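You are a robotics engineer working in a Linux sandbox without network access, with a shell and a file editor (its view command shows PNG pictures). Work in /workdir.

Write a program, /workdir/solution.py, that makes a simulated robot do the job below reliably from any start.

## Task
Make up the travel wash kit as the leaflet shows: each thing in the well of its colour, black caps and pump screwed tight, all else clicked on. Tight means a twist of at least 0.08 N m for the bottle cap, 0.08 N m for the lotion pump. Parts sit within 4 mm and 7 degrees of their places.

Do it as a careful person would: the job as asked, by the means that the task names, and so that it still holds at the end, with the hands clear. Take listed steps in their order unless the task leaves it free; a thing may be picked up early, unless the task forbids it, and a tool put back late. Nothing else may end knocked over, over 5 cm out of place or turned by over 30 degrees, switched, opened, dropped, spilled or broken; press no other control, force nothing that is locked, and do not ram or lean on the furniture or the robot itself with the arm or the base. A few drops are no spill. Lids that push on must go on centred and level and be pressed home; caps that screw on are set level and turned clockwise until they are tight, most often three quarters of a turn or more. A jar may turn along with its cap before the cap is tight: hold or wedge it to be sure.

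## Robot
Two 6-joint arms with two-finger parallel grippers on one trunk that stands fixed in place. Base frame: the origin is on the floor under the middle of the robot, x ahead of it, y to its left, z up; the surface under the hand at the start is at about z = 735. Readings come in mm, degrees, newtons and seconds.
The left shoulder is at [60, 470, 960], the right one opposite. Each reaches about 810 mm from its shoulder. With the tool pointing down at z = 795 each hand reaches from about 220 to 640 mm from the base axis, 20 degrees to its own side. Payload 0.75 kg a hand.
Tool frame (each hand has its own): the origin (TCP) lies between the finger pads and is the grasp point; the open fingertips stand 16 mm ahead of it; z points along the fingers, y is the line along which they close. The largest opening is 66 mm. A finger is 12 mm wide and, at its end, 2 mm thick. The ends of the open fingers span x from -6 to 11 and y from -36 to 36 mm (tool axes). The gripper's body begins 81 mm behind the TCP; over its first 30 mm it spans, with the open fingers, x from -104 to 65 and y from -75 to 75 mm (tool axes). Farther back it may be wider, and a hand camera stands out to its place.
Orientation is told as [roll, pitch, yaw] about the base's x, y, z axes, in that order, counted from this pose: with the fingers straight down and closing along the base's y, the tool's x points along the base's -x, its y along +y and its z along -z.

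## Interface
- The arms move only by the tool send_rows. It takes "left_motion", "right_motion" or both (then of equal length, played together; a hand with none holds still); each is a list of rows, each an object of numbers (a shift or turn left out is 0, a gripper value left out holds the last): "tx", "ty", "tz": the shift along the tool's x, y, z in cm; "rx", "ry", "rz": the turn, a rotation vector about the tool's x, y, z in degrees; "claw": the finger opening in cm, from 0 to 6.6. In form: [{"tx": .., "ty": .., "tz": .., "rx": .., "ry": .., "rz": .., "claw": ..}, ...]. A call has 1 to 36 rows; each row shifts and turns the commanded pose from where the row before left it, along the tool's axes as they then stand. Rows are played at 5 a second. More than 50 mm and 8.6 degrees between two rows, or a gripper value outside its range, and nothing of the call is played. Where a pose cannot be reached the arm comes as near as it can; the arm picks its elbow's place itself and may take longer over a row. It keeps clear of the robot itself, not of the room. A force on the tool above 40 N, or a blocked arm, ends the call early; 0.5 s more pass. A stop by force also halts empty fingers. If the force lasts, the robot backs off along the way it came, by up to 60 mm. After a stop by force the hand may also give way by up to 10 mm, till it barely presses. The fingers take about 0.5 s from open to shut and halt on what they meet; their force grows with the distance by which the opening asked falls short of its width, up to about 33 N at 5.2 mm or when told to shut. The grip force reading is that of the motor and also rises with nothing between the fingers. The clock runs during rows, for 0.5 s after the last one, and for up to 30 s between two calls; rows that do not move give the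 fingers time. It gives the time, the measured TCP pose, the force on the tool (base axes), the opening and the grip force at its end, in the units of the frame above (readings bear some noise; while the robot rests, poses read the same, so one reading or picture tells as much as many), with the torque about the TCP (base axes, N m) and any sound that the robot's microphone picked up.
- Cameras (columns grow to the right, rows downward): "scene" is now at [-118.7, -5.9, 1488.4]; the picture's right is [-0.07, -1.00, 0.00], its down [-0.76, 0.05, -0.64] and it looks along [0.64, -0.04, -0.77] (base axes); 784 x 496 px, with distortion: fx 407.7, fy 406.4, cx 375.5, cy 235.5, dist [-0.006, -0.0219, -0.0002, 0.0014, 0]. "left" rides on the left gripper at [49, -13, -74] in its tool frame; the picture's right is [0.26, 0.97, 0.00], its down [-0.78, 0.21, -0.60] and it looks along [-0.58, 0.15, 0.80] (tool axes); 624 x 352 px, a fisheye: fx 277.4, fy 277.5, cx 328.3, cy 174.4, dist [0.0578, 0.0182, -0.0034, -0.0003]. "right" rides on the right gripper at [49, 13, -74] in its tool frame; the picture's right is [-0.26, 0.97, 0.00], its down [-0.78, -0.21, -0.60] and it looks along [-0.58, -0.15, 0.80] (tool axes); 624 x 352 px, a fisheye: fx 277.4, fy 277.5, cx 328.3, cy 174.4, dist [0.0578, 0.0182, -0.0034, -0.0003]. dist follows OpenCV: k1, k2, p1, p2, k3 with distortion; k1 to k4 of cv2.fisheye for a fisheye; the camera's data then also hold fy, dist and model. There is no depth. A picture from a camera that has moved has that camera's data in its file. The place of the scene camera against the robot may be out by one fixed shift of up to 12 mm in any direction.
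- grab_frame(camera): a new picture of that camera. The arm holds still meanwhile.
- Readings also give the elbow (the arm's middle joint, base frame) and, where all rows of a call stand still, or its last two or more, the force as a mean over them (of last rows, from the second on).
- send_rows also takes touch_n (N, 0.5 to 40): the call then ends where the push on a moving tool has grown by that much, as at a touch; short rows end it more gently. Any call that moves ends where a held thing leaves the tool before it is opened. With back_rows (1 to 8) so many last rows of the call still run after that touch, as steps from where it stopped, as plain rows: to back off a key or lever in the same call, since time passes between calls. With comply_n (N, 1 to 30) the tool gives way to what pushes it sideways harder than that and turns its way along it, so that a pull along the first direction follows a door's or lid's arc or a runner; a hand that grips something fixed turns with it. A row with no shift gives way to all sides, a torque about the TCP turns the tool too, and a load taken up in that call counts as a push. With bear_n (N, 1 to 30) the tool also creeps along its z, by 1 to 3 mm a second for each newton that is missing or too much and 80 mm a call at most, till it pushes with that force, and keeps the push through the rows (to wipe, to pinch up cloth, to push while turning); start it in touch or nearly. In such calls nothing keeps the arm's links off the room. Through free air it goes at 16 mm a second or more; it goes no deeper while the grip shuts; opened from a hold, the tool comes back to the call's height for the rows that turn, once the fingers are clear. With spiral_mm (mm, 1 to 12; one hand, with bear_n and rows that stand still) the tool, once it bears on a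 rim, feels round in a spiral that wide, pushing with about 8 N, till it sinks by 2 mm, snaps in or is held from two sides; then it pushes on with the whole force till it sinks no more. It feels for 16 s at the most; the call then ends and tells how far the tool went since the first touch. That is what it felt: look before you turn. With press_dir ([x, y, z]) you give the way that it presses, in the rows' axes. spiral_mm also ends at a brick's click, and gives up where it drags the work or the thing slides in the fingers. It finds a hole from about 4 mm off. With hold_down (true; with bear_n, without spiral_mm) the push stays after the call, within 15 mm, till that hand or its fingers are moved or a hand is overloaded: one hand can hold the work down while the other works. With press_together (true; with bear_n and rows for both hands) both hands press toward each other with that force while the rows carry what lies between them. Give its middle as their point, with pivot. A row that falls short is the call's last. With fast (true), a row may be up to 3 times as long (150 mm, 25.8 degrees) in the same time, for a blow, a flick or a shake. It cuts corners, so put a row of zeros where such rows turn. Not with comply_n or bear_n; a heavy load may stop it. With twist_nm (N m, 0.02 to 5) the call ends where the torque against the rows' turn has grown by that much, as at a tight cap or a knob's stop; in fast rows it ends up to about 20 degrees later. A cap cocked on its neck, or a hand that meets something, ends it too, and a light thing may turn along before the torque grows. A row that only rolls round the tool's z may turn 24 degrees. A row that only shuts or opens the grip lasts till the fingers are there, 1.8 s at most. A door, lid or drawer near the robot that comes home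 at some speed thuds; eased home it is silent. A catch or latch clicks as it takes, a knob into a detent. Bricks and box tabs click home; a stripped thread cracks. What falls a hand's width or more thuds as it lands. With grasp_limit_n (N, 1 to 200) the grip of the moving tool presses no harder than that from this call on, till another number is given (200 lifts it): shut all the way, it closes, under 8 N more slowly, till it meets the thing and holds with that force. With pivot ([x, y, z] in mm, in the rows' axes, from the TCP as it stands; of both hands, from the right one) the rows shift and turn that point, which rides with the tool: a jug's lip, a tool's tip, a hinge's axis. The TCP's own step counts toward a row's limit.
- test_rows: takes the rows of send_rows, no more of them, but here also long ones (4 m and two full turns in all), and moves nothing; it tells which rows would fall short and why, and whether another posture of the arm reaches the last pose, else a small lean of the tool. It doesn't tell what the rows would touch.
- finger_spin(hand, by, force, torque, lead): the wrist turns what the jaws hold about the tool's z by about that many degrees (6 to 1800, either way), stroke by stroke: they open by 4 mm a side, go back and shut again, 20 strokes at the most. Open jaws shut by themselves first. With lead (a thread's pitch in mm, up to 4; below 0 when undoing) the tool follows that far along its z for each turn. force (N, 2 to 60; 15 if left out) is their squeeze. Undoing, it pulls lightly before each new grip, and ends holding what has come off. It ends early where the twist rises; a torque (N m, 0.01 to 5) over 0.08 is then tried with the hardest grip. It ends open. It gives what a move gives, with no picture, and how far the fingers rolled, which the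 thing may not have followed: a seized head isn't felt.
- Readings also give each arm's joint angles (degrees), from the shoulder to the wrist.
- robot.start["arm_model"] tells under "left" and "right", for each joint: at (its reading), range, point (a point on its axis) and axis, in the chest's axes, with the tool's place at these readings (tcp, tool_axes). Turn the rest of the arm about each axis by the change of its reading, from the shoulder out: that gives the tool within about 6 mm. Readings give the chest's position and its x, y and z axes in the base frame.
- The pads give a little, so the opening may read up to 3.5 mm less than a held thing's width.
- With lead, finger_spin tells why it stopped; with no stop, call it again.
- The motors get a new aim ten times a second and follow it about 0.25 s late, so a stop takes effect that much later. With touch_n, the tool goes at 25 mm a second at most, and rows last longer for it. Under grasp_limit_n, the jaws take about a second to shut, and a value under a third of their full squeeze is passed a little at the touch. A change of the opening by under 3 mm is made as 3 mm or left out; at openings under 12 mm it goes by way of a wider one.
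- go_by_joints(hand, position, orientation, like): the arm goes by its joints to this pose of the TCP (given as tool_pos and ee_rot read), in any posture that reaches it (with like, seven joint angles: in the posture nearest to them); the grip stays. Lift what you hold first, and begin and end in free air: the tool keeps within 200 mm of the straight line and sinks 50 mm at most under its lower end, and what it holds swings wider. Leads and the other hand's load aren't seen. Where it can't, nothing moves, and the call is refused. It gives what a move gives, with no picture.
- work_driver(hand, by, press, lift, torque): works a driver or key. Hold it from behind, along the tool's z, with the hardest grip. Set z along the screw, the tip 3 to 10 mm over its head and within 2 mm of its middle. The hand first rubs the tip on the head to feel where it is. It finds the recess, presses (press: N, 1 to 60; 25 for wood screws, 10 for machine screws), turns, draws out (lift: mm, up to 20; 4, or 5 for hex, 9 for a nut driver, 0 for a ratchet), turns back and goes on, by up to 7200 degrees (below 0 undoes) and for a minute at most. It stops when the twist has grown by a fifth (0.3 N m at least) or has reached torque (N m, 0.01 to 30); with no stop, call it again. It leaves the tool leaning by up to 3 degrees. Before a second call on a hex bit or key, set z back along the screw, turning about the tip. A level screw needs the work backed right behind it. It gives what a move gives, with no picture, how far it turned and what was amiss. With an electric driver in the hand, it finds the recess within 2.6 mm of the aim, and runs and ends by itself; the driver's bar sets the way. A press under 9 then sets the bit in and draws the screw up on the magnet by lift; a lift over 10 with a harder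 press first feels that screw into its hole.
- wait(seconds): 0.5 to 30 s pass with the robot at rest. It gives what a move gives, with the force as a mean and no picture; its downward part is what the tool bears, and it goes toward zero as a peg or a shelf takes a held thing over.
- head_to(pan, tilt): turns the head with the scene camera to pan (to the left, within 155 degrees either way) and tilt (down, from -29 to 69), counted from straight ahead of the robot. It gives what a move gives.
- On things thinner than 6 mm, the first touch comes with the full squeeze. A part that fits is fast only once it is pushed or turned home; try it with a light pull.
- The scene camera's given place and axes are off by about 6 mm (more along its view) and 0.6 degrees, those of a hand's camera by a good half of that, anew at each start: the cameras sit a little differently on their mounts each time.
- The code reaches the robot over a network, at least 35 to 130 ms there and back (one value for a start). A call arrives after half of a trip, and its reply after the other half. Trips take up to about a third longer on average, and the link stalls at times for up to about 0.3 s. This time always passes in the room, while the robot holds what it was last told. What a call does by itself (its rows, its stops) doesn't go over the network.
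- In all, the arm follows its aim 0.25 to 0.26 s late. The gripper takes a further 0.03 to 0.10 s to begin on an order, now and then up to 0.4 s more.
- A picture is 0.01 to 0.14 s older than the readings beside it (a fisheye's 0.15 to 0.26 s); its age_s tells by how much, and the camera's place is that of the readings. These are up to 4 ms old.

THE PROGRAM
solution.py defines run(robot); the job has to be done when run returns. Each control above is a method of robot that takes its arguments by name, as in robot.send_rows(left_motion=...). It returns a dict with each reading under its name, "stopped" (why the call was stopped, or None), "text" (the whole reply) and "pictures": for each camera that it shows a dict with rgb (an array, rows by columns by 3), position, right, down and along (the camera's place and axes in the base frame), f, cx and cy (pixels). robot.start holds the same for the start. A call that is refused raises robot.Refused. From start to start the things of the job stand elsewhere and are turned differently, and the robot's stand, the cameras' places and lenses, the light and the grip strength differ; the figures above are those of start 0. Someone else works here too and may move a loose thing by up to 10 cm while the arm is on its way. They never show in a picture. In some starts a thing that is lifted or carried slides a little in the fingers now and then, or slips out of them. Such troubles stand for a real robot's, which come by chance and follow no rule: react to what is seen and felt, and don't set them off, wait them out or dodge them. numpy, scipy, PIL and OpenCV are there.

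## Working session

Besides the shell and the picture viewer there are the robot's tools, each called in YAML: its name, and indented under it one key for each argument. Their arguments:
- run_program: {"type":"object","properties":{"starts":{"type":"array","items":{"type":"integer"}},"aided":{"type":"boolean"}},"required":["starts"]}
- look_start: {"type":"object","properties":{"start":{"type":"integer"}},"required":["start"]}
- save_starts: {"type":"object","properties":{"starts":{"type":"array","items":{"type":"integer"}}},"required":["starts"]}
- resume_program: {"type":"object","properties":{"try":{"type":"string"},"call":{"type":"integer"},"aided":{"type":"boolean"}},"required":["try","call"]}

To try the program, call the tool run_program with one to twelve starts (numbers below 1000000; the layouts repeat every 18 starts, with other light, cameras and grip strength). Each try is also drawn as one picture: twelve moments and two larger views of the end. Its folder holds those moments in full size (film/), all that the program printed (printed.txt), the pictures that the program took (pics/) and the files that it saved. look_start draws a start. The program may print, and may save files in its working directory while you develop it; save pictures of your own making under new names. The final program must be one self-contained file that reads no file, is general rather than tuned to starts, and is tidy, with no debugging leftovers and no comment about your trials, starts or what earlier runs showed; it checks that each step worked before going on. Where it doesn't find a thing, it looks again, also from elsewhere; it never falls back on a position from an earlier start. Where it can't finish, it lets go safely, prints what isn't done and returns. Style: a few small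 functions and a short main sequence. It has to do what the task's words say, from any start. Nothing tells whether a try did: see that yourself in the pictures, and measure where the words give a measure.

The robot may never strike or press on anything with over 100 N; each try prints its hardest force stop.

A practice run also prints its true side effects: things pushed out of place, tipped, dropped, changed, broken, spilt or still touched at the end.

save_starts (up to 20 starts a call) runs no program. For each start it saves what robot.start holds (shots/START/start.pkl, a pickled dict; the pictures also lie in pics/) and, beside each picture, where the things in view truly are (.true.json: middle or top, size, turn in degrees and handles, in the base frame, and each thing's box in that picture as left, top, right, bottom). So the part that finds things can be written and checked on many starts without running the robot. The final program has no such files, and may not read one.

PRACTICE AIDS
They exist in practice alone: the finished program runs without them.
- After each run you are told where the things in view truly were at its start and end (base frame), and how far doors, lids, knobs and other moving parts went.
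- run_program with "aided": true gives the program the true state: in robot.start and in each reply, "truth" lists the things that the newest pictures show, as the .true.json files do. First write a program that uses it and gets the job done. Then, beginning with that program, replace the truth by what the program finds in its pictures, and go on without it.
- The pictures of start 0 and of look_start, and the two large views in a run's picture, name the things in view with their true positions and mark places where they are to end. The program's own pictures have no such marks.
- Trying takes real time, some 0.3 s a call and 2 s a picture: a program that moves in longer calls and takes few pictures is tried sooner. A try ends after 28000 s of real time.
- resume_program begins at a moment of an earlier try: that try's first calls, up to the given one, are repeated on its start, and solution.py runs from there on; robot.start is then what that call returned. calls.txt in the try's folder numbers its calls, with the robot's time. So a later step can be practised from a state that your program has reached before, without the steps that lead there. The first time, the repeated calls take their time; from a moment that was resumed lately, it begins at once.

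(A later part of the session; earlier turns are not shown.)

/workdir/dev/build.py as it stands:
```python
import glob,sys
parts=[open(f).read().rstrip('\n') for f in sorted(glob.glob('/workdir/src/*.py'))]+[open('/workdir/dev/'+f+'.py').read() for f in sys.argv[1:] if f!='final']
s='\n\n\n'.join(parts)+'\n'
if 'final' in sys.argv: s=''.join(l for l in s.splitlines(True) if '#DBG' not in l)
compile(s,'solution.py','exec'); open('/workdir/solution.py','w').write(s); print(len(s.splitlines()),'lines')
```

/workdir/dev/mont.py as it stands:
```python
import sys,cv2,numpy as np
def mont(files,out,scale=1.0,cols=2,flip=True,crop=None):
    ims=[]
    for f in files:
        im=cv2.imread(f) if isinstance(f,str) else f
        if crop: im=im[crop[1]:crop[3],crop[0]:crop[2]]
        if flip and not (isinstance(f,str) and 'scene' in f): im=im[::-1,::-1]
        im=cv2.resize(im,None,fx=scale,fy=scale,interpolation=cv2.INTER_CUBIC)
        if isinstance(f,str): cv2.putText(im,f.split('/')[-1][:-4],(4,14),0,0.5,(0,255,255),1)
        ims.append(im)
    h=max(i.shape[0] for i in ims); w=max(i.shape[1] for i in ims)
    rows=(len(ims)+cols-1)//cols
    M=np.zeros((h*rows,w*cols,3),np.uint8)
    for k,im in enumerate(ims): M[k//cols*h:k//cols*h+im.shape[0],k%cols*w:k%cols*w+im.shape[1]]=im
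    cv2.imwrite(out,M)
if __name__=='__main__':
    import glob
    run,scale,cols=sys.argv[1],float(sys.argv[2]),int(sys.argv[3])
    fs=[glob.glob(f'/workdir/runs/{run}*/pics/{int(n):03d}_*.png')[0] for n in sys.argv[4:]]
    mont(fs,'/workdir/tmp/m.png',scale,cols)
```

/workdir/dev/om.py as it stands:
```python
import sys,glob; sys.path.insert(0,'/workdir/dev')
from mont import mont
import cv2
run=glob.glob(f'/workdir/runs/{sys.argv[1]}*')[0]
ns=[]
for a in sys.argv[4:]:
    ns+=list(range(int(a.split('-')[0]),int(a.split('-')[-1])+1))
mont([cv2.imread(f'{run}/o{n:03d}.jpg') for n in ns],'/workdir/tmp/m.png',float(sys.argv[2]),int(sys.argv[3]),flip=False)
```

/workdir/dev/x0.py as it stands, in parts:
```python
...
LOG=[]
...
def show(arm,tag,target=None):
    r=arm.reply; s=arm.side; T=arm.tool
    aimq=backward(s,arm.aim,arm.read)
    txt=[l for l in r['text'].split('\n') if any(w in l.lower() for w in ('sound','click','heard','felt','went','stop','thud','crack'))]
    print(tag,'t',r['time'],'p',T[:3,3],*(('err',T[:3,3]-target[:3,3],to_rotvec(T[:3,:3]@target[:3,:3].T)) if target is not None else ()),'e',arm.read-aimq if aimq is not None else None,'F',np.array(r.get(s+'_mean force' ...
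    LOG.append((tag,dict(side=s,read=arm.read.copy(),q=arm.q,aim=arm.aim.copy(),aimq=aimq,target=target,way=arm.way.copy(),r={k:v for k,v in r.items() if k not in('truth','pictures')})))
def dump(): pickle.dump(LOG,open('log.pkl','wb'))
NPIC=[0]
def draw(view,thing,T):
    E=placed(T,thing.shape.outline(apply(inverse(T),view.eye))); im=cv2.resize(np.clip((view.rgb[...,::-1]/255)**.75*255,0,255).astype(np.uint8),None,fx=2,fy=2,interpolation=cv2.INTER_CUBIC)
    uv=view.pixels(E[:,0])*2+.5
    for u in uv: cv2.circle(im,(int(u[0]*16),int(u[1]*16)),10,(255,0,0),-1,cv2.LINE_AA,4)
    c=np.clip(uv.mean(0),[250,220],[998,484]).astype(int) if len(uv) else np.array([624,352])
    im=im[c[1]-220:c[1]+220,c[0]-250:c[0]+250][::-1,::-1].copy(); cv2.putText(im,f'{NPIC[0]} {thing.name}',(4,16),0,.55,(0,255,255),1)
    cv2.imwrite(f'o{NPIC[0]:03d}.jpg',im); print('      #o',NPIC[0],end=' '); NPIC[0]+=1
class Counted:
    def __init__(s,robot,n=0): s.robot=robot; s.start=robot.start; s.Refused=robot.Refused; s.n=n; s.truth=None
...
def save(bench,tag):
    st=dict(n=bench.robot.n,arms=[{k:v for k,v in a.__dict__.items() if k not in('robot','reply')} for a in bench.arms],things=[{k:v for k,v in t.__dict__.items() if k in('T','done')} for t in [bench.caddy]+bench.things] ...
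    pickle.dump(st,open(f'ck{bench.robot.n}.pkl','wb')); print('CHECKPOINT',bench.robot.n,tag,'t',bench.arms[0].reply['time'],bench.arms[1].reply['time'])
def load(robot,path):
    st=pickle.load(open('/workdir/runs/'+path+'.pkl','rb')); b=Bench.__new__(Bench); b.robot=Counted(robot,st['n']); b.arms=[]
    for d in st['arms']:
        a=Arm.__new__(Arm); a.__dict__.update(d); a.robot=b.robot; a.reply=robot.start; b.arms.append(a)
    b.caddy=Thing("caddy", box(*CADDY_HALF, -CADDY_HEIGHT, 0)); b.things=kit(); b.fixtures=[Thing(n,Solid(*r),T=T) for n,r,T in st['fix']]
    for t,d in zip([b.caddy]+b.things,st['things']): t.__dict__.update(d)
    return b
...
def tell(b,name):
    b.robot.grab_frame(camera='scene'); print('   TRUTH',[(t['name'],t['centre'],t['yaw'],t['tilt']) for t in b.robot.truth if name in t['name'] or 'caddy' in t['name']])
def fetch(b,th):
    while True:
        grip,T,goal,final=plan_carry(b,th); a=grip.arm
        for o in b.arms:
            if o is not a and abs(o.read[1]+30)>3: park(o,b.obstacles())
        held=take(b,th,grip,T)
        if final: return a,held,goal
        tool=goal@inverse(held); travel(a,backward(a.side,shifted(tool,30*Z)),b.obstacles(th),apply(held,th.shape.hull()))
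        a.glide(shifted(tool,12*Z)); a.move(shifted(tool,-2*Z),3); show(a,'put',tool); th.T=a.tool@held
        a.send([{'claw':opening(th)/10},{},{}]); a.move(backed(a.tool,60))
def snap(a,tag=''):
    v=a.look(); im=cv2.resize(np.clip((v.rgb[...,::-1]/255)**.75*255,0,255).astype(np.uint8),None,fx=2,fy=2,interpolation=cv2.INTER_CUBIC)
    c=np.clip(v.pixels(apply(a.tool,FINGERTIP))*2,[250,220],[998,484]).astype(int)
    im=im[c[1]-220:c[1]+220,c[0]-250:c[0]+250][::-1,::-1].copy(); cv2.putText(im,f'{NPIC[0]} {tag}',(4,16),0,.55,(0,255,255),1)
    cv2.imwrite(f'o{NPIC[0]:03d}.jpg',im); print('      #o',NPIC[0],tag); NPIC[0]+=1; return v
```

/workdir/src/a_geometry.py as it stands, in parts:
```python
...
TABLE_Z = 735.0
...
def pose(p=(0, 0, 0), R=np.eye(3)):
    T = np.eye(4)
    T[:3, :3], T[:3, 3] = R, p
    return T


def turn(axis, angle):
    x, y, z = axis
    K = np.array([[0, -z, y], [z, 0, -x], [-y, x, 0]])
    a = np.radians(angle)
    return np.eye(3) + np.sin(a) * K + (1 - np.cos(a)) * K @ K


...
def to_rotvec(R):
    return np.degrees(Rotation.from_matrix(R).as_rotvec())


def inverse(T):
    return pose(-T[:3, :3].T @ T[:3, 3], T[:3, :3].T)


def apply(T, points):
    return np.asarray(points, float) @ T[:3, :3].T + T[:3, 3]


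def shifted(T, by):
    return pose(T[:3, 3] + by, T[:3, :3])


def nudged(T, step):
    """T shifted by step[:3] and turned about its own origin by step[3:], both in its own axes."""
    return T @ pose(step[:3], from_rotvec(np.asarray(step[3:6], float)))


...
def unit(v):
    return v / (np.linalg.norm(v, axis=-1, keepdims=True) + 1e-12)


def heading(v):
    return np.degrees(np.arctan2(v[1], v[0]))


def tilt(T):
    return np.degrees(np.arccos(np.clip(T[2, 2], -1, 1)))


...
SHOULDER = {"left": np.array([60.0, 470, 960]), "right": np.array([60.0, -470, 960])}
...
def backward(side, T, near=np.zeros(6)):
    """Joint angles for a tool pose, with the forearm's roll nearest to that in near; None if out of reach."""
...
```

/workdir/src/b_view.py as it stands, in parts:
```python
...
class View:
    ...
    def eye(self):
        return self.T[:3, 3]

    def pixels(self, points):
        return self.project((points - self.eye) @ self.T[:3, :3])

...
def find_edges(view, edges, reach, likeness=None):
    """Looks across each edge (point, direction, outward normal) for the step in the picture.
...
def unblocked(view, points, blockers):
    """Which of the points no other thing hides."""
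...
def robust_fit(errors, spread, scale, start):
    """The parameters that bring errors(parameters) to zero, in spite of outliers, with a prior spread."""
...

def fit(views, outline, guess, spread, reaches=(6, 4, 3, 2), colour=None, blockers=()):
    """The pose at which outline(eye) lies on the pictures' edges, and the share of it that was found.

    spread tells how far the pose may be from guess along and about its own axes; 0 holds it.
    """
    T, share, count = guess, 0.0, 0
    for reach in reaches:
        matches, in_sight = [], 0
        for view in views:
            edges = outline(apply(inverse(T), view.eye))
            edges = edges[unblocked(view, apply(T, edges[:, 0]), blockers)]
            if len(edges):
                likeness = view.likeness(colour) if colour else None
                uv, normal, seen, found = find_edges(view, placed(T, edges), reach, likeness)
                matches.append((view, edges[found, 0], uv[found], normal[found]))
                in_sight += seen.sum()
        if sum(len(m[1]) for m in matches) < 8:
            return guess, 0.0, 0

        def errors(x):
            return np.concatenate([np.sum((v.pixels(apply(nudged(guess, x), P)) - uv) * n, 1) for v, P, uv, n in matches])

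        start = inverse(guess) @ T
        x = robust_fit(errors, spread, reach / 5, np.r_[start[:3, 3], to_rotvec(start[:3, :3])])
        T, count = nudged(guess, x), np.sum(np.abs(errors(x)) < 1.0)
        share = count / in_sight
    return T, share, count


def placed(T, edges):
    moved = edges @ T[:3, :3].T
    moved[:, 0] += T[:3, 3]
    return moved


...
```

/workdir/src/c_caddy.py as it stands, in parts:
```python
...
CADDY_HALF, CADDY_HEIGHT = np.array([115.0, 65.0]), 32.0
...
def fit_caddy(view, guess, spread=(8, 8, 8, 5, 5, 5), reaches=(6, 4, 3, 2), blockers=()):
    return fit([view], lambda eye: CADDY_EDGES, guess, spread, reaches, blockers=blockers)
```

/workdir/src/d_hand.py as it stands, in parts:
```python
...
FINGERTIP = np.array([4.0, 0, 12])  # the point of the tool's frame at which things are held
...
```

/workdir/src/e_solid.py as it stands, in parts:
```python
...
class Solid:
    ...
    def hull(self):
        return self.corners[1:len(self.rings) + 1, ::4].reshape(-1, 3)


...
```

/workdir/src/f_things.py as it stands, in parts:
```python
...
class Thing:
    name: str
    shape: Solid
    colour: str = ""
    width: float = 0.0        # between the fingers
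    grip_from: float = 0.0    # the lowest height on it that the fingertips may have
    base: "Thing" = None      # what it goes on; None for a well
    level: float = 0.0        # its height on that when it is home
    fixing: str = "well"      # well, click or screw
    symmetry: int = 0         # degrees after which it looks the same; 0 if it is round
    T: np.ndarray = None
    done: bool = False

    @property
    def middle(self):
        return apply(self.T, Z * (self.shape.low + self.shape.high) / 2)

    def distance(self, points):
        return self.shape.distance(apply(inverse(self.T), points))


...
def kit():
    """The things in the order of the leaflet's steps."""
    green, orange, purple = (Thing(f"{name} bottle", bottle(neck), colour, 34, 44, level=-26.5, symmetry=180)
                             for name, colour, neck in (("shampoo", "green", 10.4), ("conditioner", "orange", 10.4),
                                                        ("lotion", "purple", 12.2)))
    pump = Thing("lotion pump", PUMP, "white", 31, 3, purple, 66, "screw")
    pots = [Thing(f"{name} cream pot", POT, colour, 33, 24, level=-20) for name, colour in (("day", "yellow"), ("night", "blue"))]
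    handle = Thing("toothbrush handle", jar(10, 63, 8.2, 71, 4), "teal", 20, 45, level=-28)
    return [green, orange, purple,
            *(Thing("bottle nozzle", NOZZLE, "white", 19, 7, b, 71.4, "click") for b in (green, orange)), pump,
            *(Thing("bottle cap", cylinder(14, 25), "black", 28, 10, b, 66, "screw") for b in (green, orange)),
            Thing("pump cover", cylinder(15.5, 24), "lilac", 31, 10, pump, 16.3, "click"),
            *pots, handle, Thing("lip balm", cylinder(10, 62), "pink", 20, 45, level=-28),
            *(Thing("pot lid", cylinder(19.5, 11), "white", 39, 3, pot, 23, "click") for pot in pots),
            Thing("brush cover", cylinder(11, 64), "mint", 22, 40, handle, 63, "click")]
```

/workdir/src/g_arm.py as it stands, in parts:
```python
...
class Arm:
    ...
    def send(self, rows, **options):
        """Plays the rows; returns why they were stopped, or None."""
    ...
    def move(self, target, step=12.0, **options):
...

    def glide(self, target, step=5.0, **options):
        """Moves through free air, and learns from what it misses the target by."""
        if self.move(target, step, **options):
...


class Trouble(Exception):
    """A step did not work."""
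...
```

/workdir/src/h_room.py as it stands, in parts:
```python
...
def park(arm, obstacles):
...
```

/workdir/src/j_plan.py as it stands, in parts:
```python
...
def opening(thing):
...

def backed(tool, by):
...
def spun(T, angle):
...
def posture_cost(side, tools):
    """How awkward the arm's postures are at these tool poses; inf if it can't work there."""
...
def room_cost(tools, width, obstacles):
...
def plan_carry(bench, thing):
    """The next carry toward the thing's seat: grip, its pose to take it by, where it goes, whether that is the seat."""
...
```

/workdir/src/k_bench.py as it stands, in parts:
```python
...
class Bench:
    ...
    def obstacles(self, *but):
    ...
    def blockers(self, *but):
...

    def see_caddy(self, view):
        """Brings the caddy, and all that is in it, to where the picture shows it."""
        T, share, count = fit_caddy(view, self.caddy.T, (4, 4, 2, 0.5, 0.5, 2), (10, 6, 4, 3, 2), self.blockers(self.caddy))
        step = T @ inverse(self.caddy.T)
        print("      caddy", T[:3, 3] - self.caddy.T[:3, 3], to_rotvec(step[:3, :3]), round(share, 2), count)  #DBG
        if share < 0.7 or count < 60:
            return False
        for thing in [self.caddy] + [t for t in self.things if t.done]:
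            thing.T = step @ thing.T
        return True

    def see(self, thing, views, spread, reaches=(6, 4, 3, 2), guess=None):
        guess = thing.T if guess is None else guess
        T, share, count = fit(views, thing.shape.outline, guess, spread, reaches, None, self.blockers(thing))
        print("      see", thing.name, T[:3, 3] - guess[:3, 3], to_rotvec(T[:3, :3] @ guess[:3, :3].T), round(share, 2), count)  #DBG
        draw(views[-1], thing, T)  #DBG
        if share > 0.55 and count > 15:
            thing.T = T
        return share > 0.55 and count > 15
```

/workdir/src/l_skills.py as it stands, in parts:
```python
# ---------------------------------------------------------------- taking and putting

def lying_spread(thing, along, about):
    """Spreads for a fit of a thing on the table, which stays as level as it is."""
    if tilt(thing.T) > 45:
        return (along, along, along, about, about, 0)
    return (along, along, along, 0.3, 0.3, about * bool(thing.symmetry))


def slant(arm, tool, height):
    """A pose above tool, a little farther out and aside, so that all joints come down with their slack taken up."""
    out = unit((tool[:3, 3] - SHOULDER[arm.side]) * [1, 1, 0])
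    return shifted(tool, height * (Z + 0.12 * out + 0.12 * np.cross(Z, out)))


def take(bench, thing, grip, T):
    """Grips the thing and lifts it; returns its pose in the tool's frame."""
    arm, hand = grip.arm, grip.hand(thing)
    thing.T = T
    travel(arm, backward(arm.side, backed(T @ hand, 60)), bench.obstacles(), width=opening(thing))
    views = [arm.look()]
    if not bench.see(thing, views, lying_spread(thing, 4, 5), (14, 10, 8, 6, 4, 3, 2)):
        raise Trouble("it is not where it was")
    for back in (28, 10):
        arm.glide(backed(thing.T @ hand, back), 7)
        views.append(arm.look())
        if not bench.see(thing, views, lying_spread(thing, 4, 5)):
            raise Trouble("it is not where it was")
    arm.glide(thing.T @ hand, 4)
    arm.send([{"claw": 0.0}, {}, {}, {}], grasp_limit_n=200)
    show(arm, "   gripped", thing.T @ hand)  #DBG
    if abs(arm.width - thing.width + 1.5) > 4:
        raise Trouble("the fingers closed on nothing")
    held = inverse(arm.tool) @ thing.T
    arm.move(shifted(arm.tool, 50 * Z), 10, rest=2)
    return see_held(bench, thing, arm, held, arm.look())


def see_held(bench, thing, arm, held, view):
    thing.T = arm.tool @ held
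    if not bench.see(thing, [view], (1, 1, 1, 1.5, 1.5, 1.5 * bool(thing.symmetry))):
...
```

View /workdir/tmp/m.png

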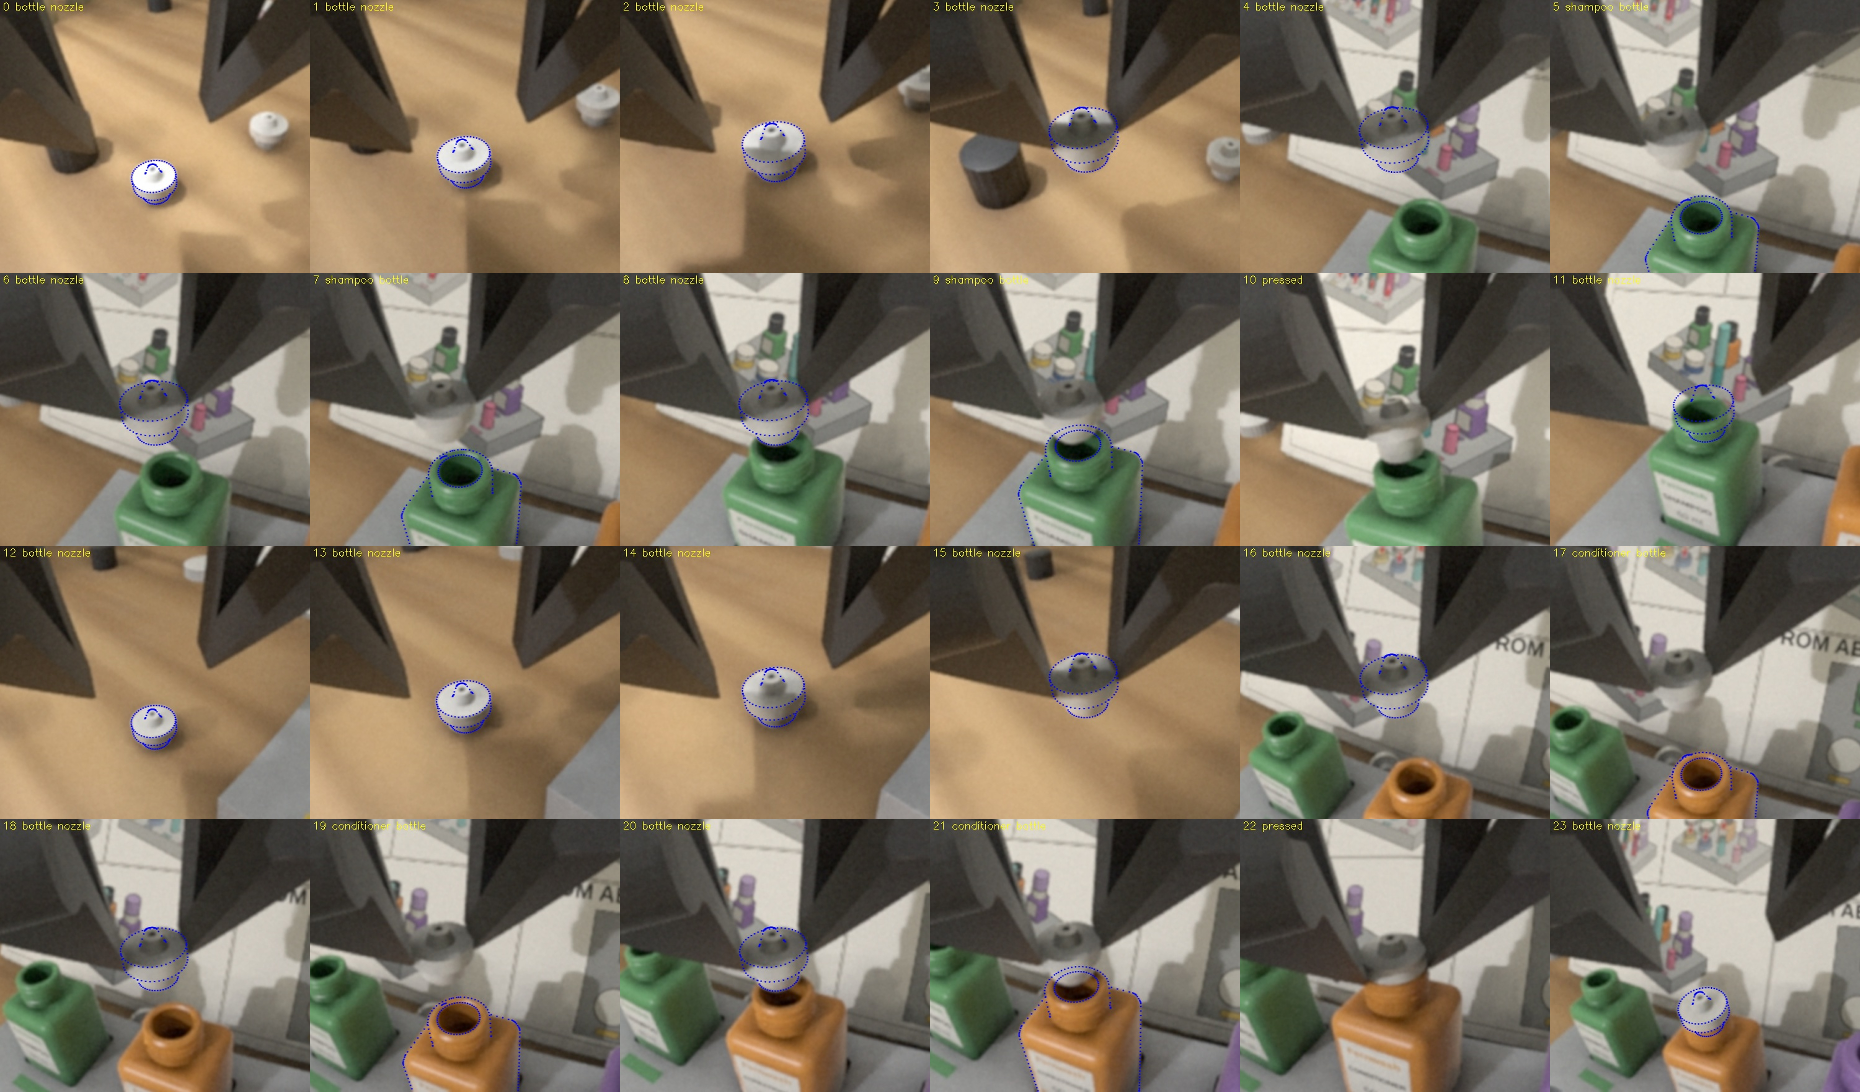

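```bash
cd /workdir && python3 - <<'E'
import re
p='src/b_view.py'; s=open(p).read()
a=s.index('def fit(views'); b=s.index('def placed(')
s=s[:a]+'''def fit(views, outline, prior, spread, reaches=(6, 4, 3, 2), colour=None, blockers=(), start=None):
    """The pose at which outline(eye) lies on the pictures' edges, and the share and number of points found.

    spread tells how far the pose may be from prior along and about its own axes; 0 holds it. Edges may
    seem to lie a little farther out than they do, and earlier pictures a little off the last one.
    """
    step = np.eye(4) if start is None else inverse(prior) @ start
    x = np.r_[step[:3, 3], to_rotvec(step[:3, :3]), np.zeros(1 + 2 * len(views))]
    spread = np.r_[spread, 0.5, [0.4] * (2 * len(views) - 2), 0, 0]
    x, share, count = x * (spread > 0), 0.0, 0
    for reach in reaches:
        T, matches, in_sight = nudged(prior, x), [], 0
        for k, view in enumerate(views):
            edges = outline(apply(inverse(T), view.eye))
            edges = edges[unblocked(view, apply(T, edges[:, 0]), blockers)]
            if len(edges):
                likeness = view.likeness(colour) if colour else None
                uv, normal, seen, found = find_edges(view, placed(T, edges), reach, likeness)
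                matches.append((view, edges[found, 0], uv[found], normal[found], 7 + 2 * k))
                in_sight += seen.sum()
        if sum(len(m[1]) for m in matches) < 8:
            return prior, 0.0, 0

        def errors(x):
            T = nudged(prior, x)
            return np.concatenate([np.sum((view.pixels(apply(T, points)) + x[k:k + 2] - uv) * normal, 1) + x[6]
                                   for view, points, uv, normal, k in matches])

        x = robust_fit(errors, spread, reach / 5, x)
        count = np.sum(np.abs(errors(x)) < 1.0)
        share = count / in_sight
    fit.grow = x[6]  #DBG
    return nudged(prior, x), share, count


'''+s[b:]
open(p,'w').write(s)

p='src/k_bench.py'; s=open(p).read()
a=s.index('    def see_caddy')
s=s[:a]+'''    def see_caddy(self, view):
        """Brings the caddy, and all that is in it, to where the picture shows it."""
        prior = pose([*self.caddy.T[:2, 3], TABLE_Z + CADDY_HEIGHT], turn(Z, heading(self.caddy.T[:3, 0])))
        T, share, count = fit_caddy(view, prior, (3, 3, 0.3, 0.1, 0.1, 1), (10, 6, 4, 3, 2), self.blockers(self.caddy))
        step = T @ inverse(self.caddy.T)
        print("      caddy", T[:3, 3] - self.caddy.T[:3, 3], to_rotvec(step[:3, :3]), round(share, 2), count)  #DBG
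        if share < 0.7 or count < 30:
            return False
        for thing in [self.caddy] + [t for t in self.things if t.done]:
            thing.T = step @ thing.T
        return True

    def see(self, thing, views, prior, spread, reaches=(6, 4, 3, 2), frame=None):
        """Brings the thing to where the pictures show it; spread is along and about the axes of frame."""
        frame = prior if frame is None else frame
        inner = inverse(frame) @ prior

        def outline(eye):
            return placed(inner, thing.shape.outline(apply(inverse(inner), eye)))

        T, share, count = fit(views, outline, frame, spread, reaches, None, self.blockers(thing), thing.T @ inverse(inner))
        print("      see", thing.name, apply(T, inner[:3, 3]) - prior[:3, 3], to_rotvec(T[:3, :3] @ frame[:3, :3].T), round(share, 2), count, "grow", round(fit.grow, 2))  #DBG
        draw(views[-1], thing, T @ inner)  #DBG
        if share > 0.55 and count > 15:
            thing.T = T @ inner
        return share > 0.55 and count > 15

    def see_stack(self, thing, view):
        """Brings a thing that is in the caddy, and those under and on it, to where the picture shows them."""
        if thing.base:
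            self.see_stack(thing.base, view)
        before, seat = thing.T, self.seat(thing)
        prior = spun(seat, heading((inverse(seat) @ thing.T)[:3, 0]))
        spread = (0.3, 0.3, 0.2, 1, 1, 0) if thing.base else (1, 1, 0.2, 0.7, 0.7, bool(thing.symmetry))
        seen = self.see(thing, [view], prior, spread, (8, 6, 4, 3, 2))
        for other in self.things:
            if other.done and other.rests_on(thing):
                other.T = thing.T @ inverse(before) @ other.T
        return seen
'''
open(p,'w').write(s)

p='src/f_things.py'; s=open(p).read()
s=s.replace('''    def distance(self, points):
''','''    def rests_on(self, other):
        return self.base is not None and (self.base is other or self.base.rests_on(other))

    def distance(self, points):
''').replace('level=-26.5','level=-26')
open(p,'w').write(s)

open('src/l_skills.py','w').write('''# ---------------------------------------------------------------- taking and putting

def table_spread(thing):
    """Spreads for a fit of a thing on the table, which stays as level as it is."""
    if tilt(thing.T) > 45:
        return (6, 6, 6, 5, 5, 0)
    return (10, 10, 1.5, 0.3, 0.3, 8 * bool(thing.symmetry))


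def slant(arm, tool, height):
    """A pose above tool, a little farther out and aside, so that all joints come down with their slack taken up."""
    out = unit((tool[:3, 3] - SHOULDER[arm.side]) * [1, 1, 0])
    return shifted(tool, height * (Z + 0.12 * out + 0.12 * np.cross(Z, out)))


def side_view(arm, tool, obstacles):
    """Joint angles for a look from beside the way in to tool."""
    poses = [shifted(tool @ pose([0, aside, -65]), up * Z) for aside in (45, -45, 0) for up in (10, 30)]
    costs = [posture_cost(arm.side, [T]) + room_cost([T], 66, obstacles) + 0.5 * k for k, T in enumerate(poses)]
    return backward(arm.side, poses[np.argmin(costs)])


class Hold:
    """A thing in the fingers of an arm."""

    def __init__(self, bench, thing, arm):
        self.bench, self.thing, self.arm = bench, thing, arm
        found = inverse(arm.tool) @ thing.T
        axis = unit(found[:3, 2] * [1, 0, 1])
        self.pinch = pose(FINGERTIP, np.column_stack([np.cross(Y, axis), Y, axis]))
        square = turn(Z, 90 * round(heading(self.pinch[:3, :3].T @ found[:3, 0]) / 90))
        middle = apply(found, Z * apply(inverse(found), FINGERTIP)[2]) * [1, 0, 1]
        self.held = self.first = pose(middle - axis * apply(inverse(found), FINGERTIP)[2], self.pinch[:3, :3] @ square)

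    def check(self, view, spread=(0.4, 0.4, 2, 0.4, 2, 0.3)):
        """Finds how the thing lies in the fingers now."""
        tool = self.arm.tool
        self.thing.T = tool @ self.held
        if not self.bench.see(self.thing, [view], tool @ self.first, spread, (8, 6, 4, 3, 2), tool @ self.pinch):
            raise Trouble("it slipped in the fingers")
        self.held = inverse(tool) @ self.thing.T

    def tool_for(self, T):
        return T @ inverse(self.held)

    def travel(self, tool):
        travel(self.arm, backward(self.arm.side, tool), self.bench.obstacles(self.thing), apply(self.held, self.thing.shape.hull()))

    def let_go(self):
        self.thing.T = self.arm.tool @ self.held
        self.arm.send([{"claw": opening(self.thing) / 10}, {}])


def take(bench, thing, grip, T):
    """Grips the thing and lifts it."""
    arm, hand, views = grip.arm, grip.hand(thing), []
    thing.T = T
    travel(arm, side_view(arm, T @ hand, bench.obstacles()), bench.obstacles(), width=opening(thing))
    for back in (45, 14, 0):
        views.append(arm.look())
        if not bench.see(thing, views, T, table_spread(thing), (14, 10, 8, 6, 4, 3, 2) if back > 20 else (6, 4, 3, 2)):
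            raise Trouble("it is not where it was")
        arm.glide(backed(thing.T @ hand, back), 5 + back / 5)
    arm.send([{"claw": 0.0}, {}, {}, {}], grasp_limit_n=200)
    show(arm, "   gripped", thing.T @ hand)  #DBG
    if abs(arm.width - thing.width + 1.5) > 4:
        raise Trouble("the fingers closed on nothing")
    hold = Hold(bench, thing, arm)
    arm.move(shifted(arm.tool, 50 * Z), 10, rest=2)
    hold.check(arm.look(), (0.7, 0.5, 0.7, 0.4, 2, 0.3))
    hold.first = hold.held
    return hold


def lower(hold, goal):
    """Lets the held thing into its seat; where it lands on a rim, it is lifted and tried again."""
    bench, thing, arm = hold.bench, hold.thing, hold.arm
    spin, entry = heading((inverse(bench.seat(thing)) @ goal)[:3, 0]), bench.entry(thing)

    def home():
        return hold.tool_for(spun(bench.seat(thing), spin))

    hold.travel(slant(arm, shifted(home(), entry * Z), 30))
    for attempt, farther in enumerate((0, 0, 1.3, -1.3, 0, 2.6, -2.6)):
        for height in (16, 7) if attempt == 0 else (7,):
            view = arm.look()
            hold.check(view)
            bench.see_caddy(view)
            if thing.base:
                bench.see_stack(thing.base, view)
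            target = shifted(home(), farther * unit((thing.T[:3, 3] - view.eye) * [1, 1, 0]))
            arm.glide(slant(arm, shifted(target, entry * Z), height), 4)
        arm.glide(slant(arm, shifted(target, entry * Z), 2.5), 3)
        for height in (*np.arange(entry - 5, thing.rests, -8), thing.rests - 3):
            arm.move(shifted(target, height * Z), 2.5)
            show(arm, f"   down {height:.0f}", target)  #DBG
            if arm.tool[2, 3] - target[2, 3] > height + 3.5:
                break
        if arm.tool[2, 3] - target[2, 3] < thing.rests + 2:
            return target
        snap(arm, "blocked")  #DBG
        arm.move(slant(arm, shifted(target, entry * Z), 14), rest=2)
    raise Trouble("it does not go into its seat")


def press(arm, target, forces):
    """Pushes straight down, harder each time, until something snaps; returns whether it did."""
    for force in forces:
        arm.push = -force * Z
        arm.move(pose([*target[:2, 3], arm.tool[2, 3] - 1.5], target[:3, :3]), rest=2)
        show(arm, f"   press {force}", target)  #DBG
        arm.drift[:2] += 0.7 * (arm.tool - target)[:2, 3]
        if snapped := any(word in arm.reply["text"] for word in ("snap", "click")):
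            break
    arm.push = np.zeros(3)
    arm.move(pose([*target[:2, 3], arm.tool[2, 3] - 0.5], target[:3, :3]))
    show(arm, "   eased", target)  #DBG
    return snapped
''')
p='src/f_things.py'; s=open(p).read()
s=s.replace("    T: np.ndarray = None\n","    rests: float = 0.0        # how far above its seat it comes to rest before it is pressed or turned\n    T: np.ndarray = None\n")
s=s.replace('71.4, "click")','71.4, "click", rests=2.5)')
open(p,'w').write(s)

p='dev/x0.py'; s=open(p).read()
a=s.index('def fetch('); b=s.index('def snap(')
s=s[:a]+'''def fetch(b,th):
    while True:
        grip,T,goal,final=plan_carry(b,th); a=grip.arm
        for o in b.arms:
            if o is not a and abs(o.read[1]+30)>3: park(o,b.obstacles())
        h=take(b,th,grip,T)
        if final: return h,goal
        tool=h.tool_for(goal); h.travel(shifted(tool,30*Z))
        a.glide(shifted(tool,12*Z)); a.move(shifted(tool,-2*Z),3); show(a,'put',tool)
        h.let_go(); th.T=pose([*th.T[:2,3],TABLE_Z],turn(Z,heading(th.T[:3,0]))); a.move(backed(a.tool,60))
VIEWS=[]
_look=Arm.look
def look(self):
    v=_look(self); w=copy.copy(v); w.rgb=np.clip(v.rgb+.5,0,255).astype(np.uint8); w.clear=v.clear.astype(np.uint8); w.n=NPIC[0]; w.side=self.side; VIEWS.append(w.__dict__); return v
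Arm.look=look
'''+s[b:]
s=s.replace("def dump(): pickle.dump(LOG,open('log.pkl','wb'))","def dump(): pickle.dump(LOG,open('log.pkl','wb')); pickle.dump(VIEWS,open('views.pkl','wb'))")
s=s.replace("r['stopped'] or '',*txt)","r['stopped'] or '')").replace("'e',arm.read-aimq if aimq is not None else None,","")
s=s.replace("print('      #o',NPIC[0],end=' '); NPIC[0]+=1\nclass","DRAWN.append((len(VIEWS)-1,thing.name,T)); print('        ^o',NPIC[0]); NPIC[0]+=1\nDRAWN=[]\nclass").replace("pickle.dump(VIEWS,","pickle.dump((VIEWS,DRAWN),")
open(p,'w').write(s)
E
cat > dev/x5.py <<'E'
def run(robot):
    b=load(robot,'010_start0/ck165')
    for t in b.things[:3]: t.T=spun(b.seat(t),0)
    try:
      for th in b.things[3:5]:
        save(b,th.name)
        h,goal=fetch(b,th); a=h.arm
        target=lower(h,goal); snap(a,'in')
        print('snapped',press(a,target,range(6,33,4))); snap(a,'pressed')
        h.let_go(); show(a,'open',target); a.move(backed(a.tool,40),rest=2); th.done=True
        v=a.look(); b.see_caddy(v); b.see_stack(th,v); print('on base',(inverse(th.base.T)@th.T)[:3,3]); tell(b,th.name)
      save(b,'end')
    finally: dump()
E
cat > dev/pr.sh <<'E'
#!/bin/bash
# usage: pr.sh RUN [grep -v pattern]
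python3 - "$@" <<'P'
import sys,glob,re
t=open(glob.glob(f'/workdir/runs/{sys.argv[1]}*')[0]+'/printed.txt').read()
t=re.sub(r'\n\s+\^o (\d+)',r' o\1',t); t=re.sub(r'\[\s+','[',t); t=re.sub(r'(?<=\S)  +',' ',t); t=re.sub(r' \]',']',t)
for l in t.split('\n'):
    if len(sys.argv)>2 and re.search(sys.argv[2],l): continue
    print(l[:260])
P
E
chmod +x dev/pr.sh; python3 dev/build.py x0 x5
```

```text
1195 lines
```

resume_program:
  try: "010_start0"
  call: 165
  aided: true

```text
start 0: the program crashed; ended at 306 s after 57 calls; force stops 0; side effects: kit nozzle0 is still touched; picture: runs/012_start0/film.png
truly, at the start (base frame, mm): wash kit caddy middle [459.0, -71.0, 751.0], turned -89.0 degrees; shampoo bottle middle [376.0, 338.0, 774.0], turned 157.0 degrees; conditioner bottle middle [396.0, 172.0, 774.0], turned -65.0 degrees; lotion bottle middle [341.0, -44.0, 774.0], turned -143.0 degrees; day cream pot middle [336.0, -131.0, 750.0], turned 9.0 degrees; night cream pot middle [274.0, -157.0, 750.0], turned 88.0 degrees; toothbrush handle middle [251.0, -304.0, 770.0], turned -58.0 degrees; lip balm middle [265.0, -1.0, 766.0], turned 93.0 degrees; bottle nozzle middle [348.0, 114.0, 743.0], turned -118.0 degrees; bottle cap middle [531.0, 309.0, 747.0], turned 20.0 degrees; bottle nozzle middle [411.0, 96.0, 743.0], turned 122.0 degrees; bottle cap middle [335.0, 167.0, 747.0], turned -128.0 degrees; pot lid middle [296.0, 273.0, 740.0], turned 49.0 degrees; pot lid middle [575.0, 207.0, 740.0], turned 82.0 degrees; lotion pump middle [298.0, -332.0, 750.0], turned -87.0 degrees; pump cover middle [404.0, -314.0, 747.0], turned -77.0 degrees
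truly, at the end (base frame, mm): wash kit caddy middle [459.0, -71.0, 751.0], turned -89.0 degrees; shampoo bottle middle [491.0, -3.0, 793.0], turned 91.0 degrees; conditioner bottle middle [493.0, -70.0, 780.0], turned -88.0 degrees; lotion bottle middle [495.0, -137.0, 780.0], turned -88.0 degrees; day cream pot middle [336.0, -131.0, 750.0], turned 9.0 degrees; night cream pot middle [274.0, -157.0, 750.0], turned 88.0 degrees; toothbrush handle middle [251.0, -304.0, 770.0], turned -58.0 degrees; lip balm middle [265.0, -1.0, 766.0], turned 93.0 degrees; bottle nozzle middle [492.0, -2.0, 840.0], turned -135.0 degrees; bottle cap middle [531.0, 309.0, 747.0], turned 20.0 degrees; bottle nozzle middle [411.0, 96.0, 743.0], turned 122.0 degrees; bottle cap middle [335.0, 167.0, 747.0], turned -128.0 degrees; pot lid middle [296.0, 273.0, 740.0], turned 49.0 degrees; pot lid middle [575.0, 207.0, 740.0], turned 82.0 degrees; lotion pump middle [298.0, -332.0, 750.0], turned -87.0 degrees; pump cover middle [404.0, -314.0, 747.0], turned -77.0 degrees
-1.31 -5.57] [-1. -1.  1.  1. -1. -1.]
      glide miss [-0.25  0.17 -1.78] drift [-0.63 -1.19 -6.  ] [-1. -1.  1.  1. -1. -1.]
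   down -0 t 284.5 p [495.57  -6.69 846.04] err [0.16 0.86 5.75] [-0.2   0.34  0.11] F [-0.4  0.   4.2] M [-0.29  0.17  0.  ] w 17.7 32.8 
      #o 17 blocked
      see bottle nozzle [0.32 0.41 0.35] [ 1.89 -1.73  0.01] 0.8 81 grow 0.25
        ^o 18
      caddy [ 0.28 -0.74 -0.59] [ 0.06  0.31 -0.11] 0.83 20
      see shampoo bottle [1.4  0.55 0.05] [-0.42  0.6   0.25] 0.47 63 grow -0.42
        ^o 19
      glide miss [0.86 0.12 4.23] drift [-0.02 -1.1  -3.04] [-1.  1.  1. -1. -1.  1.]
      glide miss [-0.44 -0.41  2.53] drift [-0.33 -1.39 -1.27] [-1.  1.  1.  1. -1. -1.]
   down -0 t 291.6 p [497.94  -4.69 846.85] err [1.36 1.98 6.28] [ 0.35 -0.38  0.02] F [0.2 0.7 7.8] M [-0.25  0.25  0.  ] w 17.7 33.5 
      #o 20 blocked
      see bottle nozzle [0.19 0.47 0.41] [ 1.81 -1.67 -0.  ] 0.73 74 grow 0.41
        ^o 21
      caddy [ 0.25 -0.56 -0.61] [0.06 0.31 0.07] 0.77 20
      see shampoo bottle [-0.02  0.64 -0.  ] [ 0.2  -0.04  0.99] 0.54 63 grow -0.3
        ^o 22
      glide miss [1.98 0.54 2.02] drift [ 1.06 -1.02  0.14] [-1.  1. -1. -1. -1.  1.]
      glide miss [-0.21 -1.18 -1.8 ] drift [ 0.91 -1.84 -1.12] [-1.  1.  1.  1. -1.  1.]
   down -0 t 298.5 p [499.74  -4.6  847.06] err [0.98 0.61 6.55] [ 0.34 -0.39 -0.08] F [-1.7 -3.   8.2] M [-0.26  0.23  0.05] w 17.7 33.0 
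      #o 23 blocked
      see bottle nozzle [0.23 0.5  0.39] [ 1.96 -1.83  0.01] 0.73 74 grow 0.35
        ^o 24
      caddy [ 0.05 -0.5  -0.62] [ 0.06  0.31 -0.16] 0.81 21
      see shampoo bottle [0.61 0.67 0.05] [-0.28  0.02  0.46] 0.48 57 grow -0.31
        ^o 25
      glide miss [-1.63 -0.32 -6.  ] drift [-0.24 -2.06 -5.32] [-1. -1.  1.  1. -1.  1.]
      glide miss [-1.15 -0.06 -1.5 ] drift [-1.04 -2.11 -6.  ] [-1. -1.  1.  1. -1. -1.]
   down -0 t 304.7 p [495.65  -6.27 846.91] err [1.03 2.02 6.37] [ 0.03 -0.01  0.07] F [1.4 2.  5.4] M [-0.23  0.29 -0.03] w 17.7 33.4 
      #o 26 blocked
Traceback (most recent call last):
  File "solution.py", line 1189, in run
    target=lower(h,goal); snap(a,'in')
  File "solution.py", line 1079, in lower
    raise Trouble("it does not go into its seat")
<run_path>.Trouble: it does not go into its seat
```

```bash
cd /workdir && dev/pr.sh 012 | head -70
```

```text
CHECKPOINT 165 bottle nozzle t 238.5 238.5
  plan bottle nozzle 3.4 right 28 0 62 43 [497.15 -4.65 813.1] True
   travel right share 0.15 spare 9.6 needed 22.3 rows 16
      see bottle nozzle [2.28 0.57 0.29] [0.04 -0.04 0.] 0.61 78 grow 0.27 o0
      glide miss [-0.4 -0.94 -0.9] drift [-0.28 -0.66 -0.63] [-1. 1. -1. 1. -1. -1.]
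      see bottle nozzle [1.87 0.29 0.59] [0.05 -0.05 -0.] 0.63 161 grow 0.25 o1
      glide miss [0.78 0.61 0.44] drift [0.27 -0.23 -0.32] [-1. 1. -1. 1. 1. -1.]
      see bottle nozzle [1.93 0.37 0.22] [-0.06 0.07 -0.] 0.66 255 grow 0.3 o2
      glide miss [-0.46 1.14 1.25] drift [-0.06 0.57 0.55] [-1. 1. -1. 1. 1. -1.]
   gripped t 251.8 p [353.38 111.94 762.93] err [0.05 0.94 1.25] [0.37 -0. 0.04] F [-6.62 -11.94 3.75] M [0. 0.04 -0.01] w 17.7 32.9 
      see bottle nozzle [-0.15 -0.07 -0.18] [-2.67 1.52 0.01] 0.7 73 grow -0.16 o3
   travel right share 0.15 spare 5.0 needed 25.0 rows 10
      see bottle nozzle [0.23 0.22 0.29] [1.35 -1.45 0.02] 0.58 59 grow 0.37 o4
      caddy [0.86 -0.28 -0.59] [0.06 0.31 0.15] 1.0 20
      see shampoo bottle [-0.88 -1.55 -0.23] [-0.39 0.55 -0.31] 0.83 111 grow -0.13 o5
      glide miss [-0.14 0.61 0.69] drift [-0.1 0.43 0.48] [-1. 1. -1. 1. 1. -1.]
      see bottle nozzle [0.34 0.13 0.3] [1.44 -1.43 0.01] 0.77 79 grow 0.32 o6
      caddy [0.34 -0.56 -0.6] [0.06 0.31 0.07] 1.0 23
      see shampoo bottle [0.33 -1.45 -0.22] [-0.08 -0.29 1.33] 0.64 93 grow -0.5 o7
      glide miss [0.1 -0.83 -2.03] drift [-0.03 -0.16 -0.94] [-1. 1. 1. 1. -1. -1.]
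      glide miss [-0.41 -0.36 -1.24] drift [-0.32 -0.41 -1.81] [-1. 1. 1. 1. -1. -1.]
   down -0 t 265.5 p [496.3 -5.79 846.84] err [0.95 1.44 6.42] [0.35 -0.46 -0.03] F [-0.6 -0.6 7.8] M [-0.2 0.25 -0.01] w 17.7 33.1 
      #o 8 blocked
      see bottle nozzle [0.17 0.31 0.52] [1.4 -1.2 0.01] 0.7 71 grow 0.66 o9
      caddy [0.56 -0.63 -0.6] [0.07 0.31 0.24] 0.93 26
      see shampoo bottle [0.27 0.61 0.] [0.68 -1.01 0.48] 0.49 58 grow -0.97 o10
      glide miss [0.34 -1.32 -4.82] drift [-0.08 -1.33 -5.18] [-1. -1. 1. -1. -1. 1.]
      glide miss [-0.5 0.45 -0.43] drift [-0.43 -1.01 -5.48] [1. -1. 1. -1. -1. 1.]
   down -0 t 271.4 p [496.51 -5.59 845.94] err [1.09 1.84 5.74] [0.34 -0.2 -0.08] F [5.7 6.4 9.2] M [-0.28 0.16 -0.01] w 17.7 33.1 
      #o 11 blocked
      see bottle nozzle [0.46 0.6 0.35] [2.44 -2.29 0.06] 0.74 75 grow 0.26 o12
      caddy [0.29 -0.45 -0.6] [0.06 0.31 0.06] 0.84 21
      see shampoo bottle [0.27 0.43 -0.] [0.14 0.54 0.73] 0.43 53 grow -0.43 o13
      glide miss [0.54 0.45 4.29] drift [-0.05 -0.7 -2.48] [-1. 1. -1. 1. 1. -1.]
      glide miss [-0.24 -0.27 1.85] drift [-0.22 -0.89 -1.18] [-1. 1. 1. 1. -1. 1.]
   down -0 t 278.3 p [498.05 -5.36 846.12] err [1.34 1.13 5.71] [0.48 -0.33 -0.11] F [2.6 2.8 7.7] M [-0.19 0.25 -0.02] w 17.7 33.8 
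      #o 14 blocked
      see bottle nozzle [0.24 0.35 0.6] [1.43 -1.35 0.03] 0.72 71 grow 0.65 o15
      caddy [0.1 -0.31 -0.6] [0.07 0.31 -0.28] 0.88 23
      see shampoo bottle [1.16 0.33 -0.02] [0.58 -0.18 1.05] 0.56 67 grow -0.91 o16
      glide miss [-0.33 -0.6 -6.28] drift [-0.45 -1.31 -5.57] [-1. -1. 1. 1. -1. -1.]
      glide miss [-0.25 0.17 -1.78] drift [-0.63 -1.19 -6.] [-1. -1. 1. 1. -1. -1.]
   down -0 t 284.5 p [495.57 -6.69 846.04] err [0.16 0.86 5.75] [-0.2 0.34 0.11] F [-0.4 0. 4.2] M [-0.29 0.17 0.] w 17.7 32.8 
      #o 17 blocked
      see bottle nozzle [0.32 0.41 0.35] [1.89 -1.73 0.01] 0.8 81 grow 0.25 o18
      caddy [0.28 -0.74 -0.59] [0.06 0.31 -0.11] 0.83 20
      see shampoo bottle [1.4 0.55 0.05] [-0.42 0.6 0.25] 0.47 63 grow -0.42 o19
      glide miss [0.86 0.12 4.23] drift [-0.02 -1.1 -3.04] [-1. 1. 1. -1. -1. 1.]
      glide miss [-0.44 -0.41 2.53] drift [-0.33 -1.39 -1.27] [-1. 1. 1. 1. -1. -1.]
   down -0 t 291.6 p [497.94 -4.69 846.85] err [1.36 1.98 6.28] [0.35 -0.38 0.02] F [0.2 0.7 7.8] M [-0.25 0.25 0.] w 17.7 33.5 
      #o 20 blocked
      see bottle nozzle [0.19 0.47 0.41] [1.81 -1.67 -0.] 0.73 74 grow 0.41 o21
      caddy [0.25 -0.56 -0.61] [0.06 0.31 0.07] 0.77 20
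      see shampoo bottle [-0.02 0.64 -0.] [0.2 -0.04 0.99] 0.54 63 grow -0.3 o22
      glide miss [1.98 0.54 2.02] drift [1.06 -1.02 0.14] [-1. 1. -1. -1. -1. 1.]
      glide miss [-0.21 -1.18 -1.8] drift [0.91 -1.84 -1.12] [-1. 1. 1. 1. -1. 1.]
   down -0 t 298.5 p [499.74 -4.6 847.06] err [0.98 0.61 6.55] [0.34 -0.39 -0.08] F [-1.7 -3. 8.2] M [-0.26 0.23 0.05] w 17.7 33.0 
      #o 23 blocked
      see bottle nozzle [0.23 0.5 0.39] [1.96 -1.83 0.01] 0.73 74 grow 0.35 o24
      caddy [0.05 -0.5 -0.62] [0.06 0.31 -0.16] 0.81 21
      see shampoo bottle [0.61 0.67 0.05] [-0.28 0.02 0.46] 0.48 57 grow -0.31 o25
      glide miss [-1.63 -0.32 -6.] drift [-0.24 -2.06 -5.32] [-1. -1. 1. 1. -1. 1.]
      glide miss [-1.15 -0.06 -1.5] drift [-1.04 -2.11 -6.] [-1. -1. 1. 1. -1. -1.]
   down -0 t 304.7 p [495.65 -6.27 846.91] err [1.03 2.02 6.37] [0.03 -0.01 0.07] F [1.4 2. 5.4] M [-0.23 0.29 -0.03] w 17.7 33.4 
      #o 26 blocked
Traceback (most recent call last):
```

```bash
cd /workdir && python3 dev/om.py 012 0.9 4 3 7 8 9 10 11 13 26
```

```text
(no output)
```

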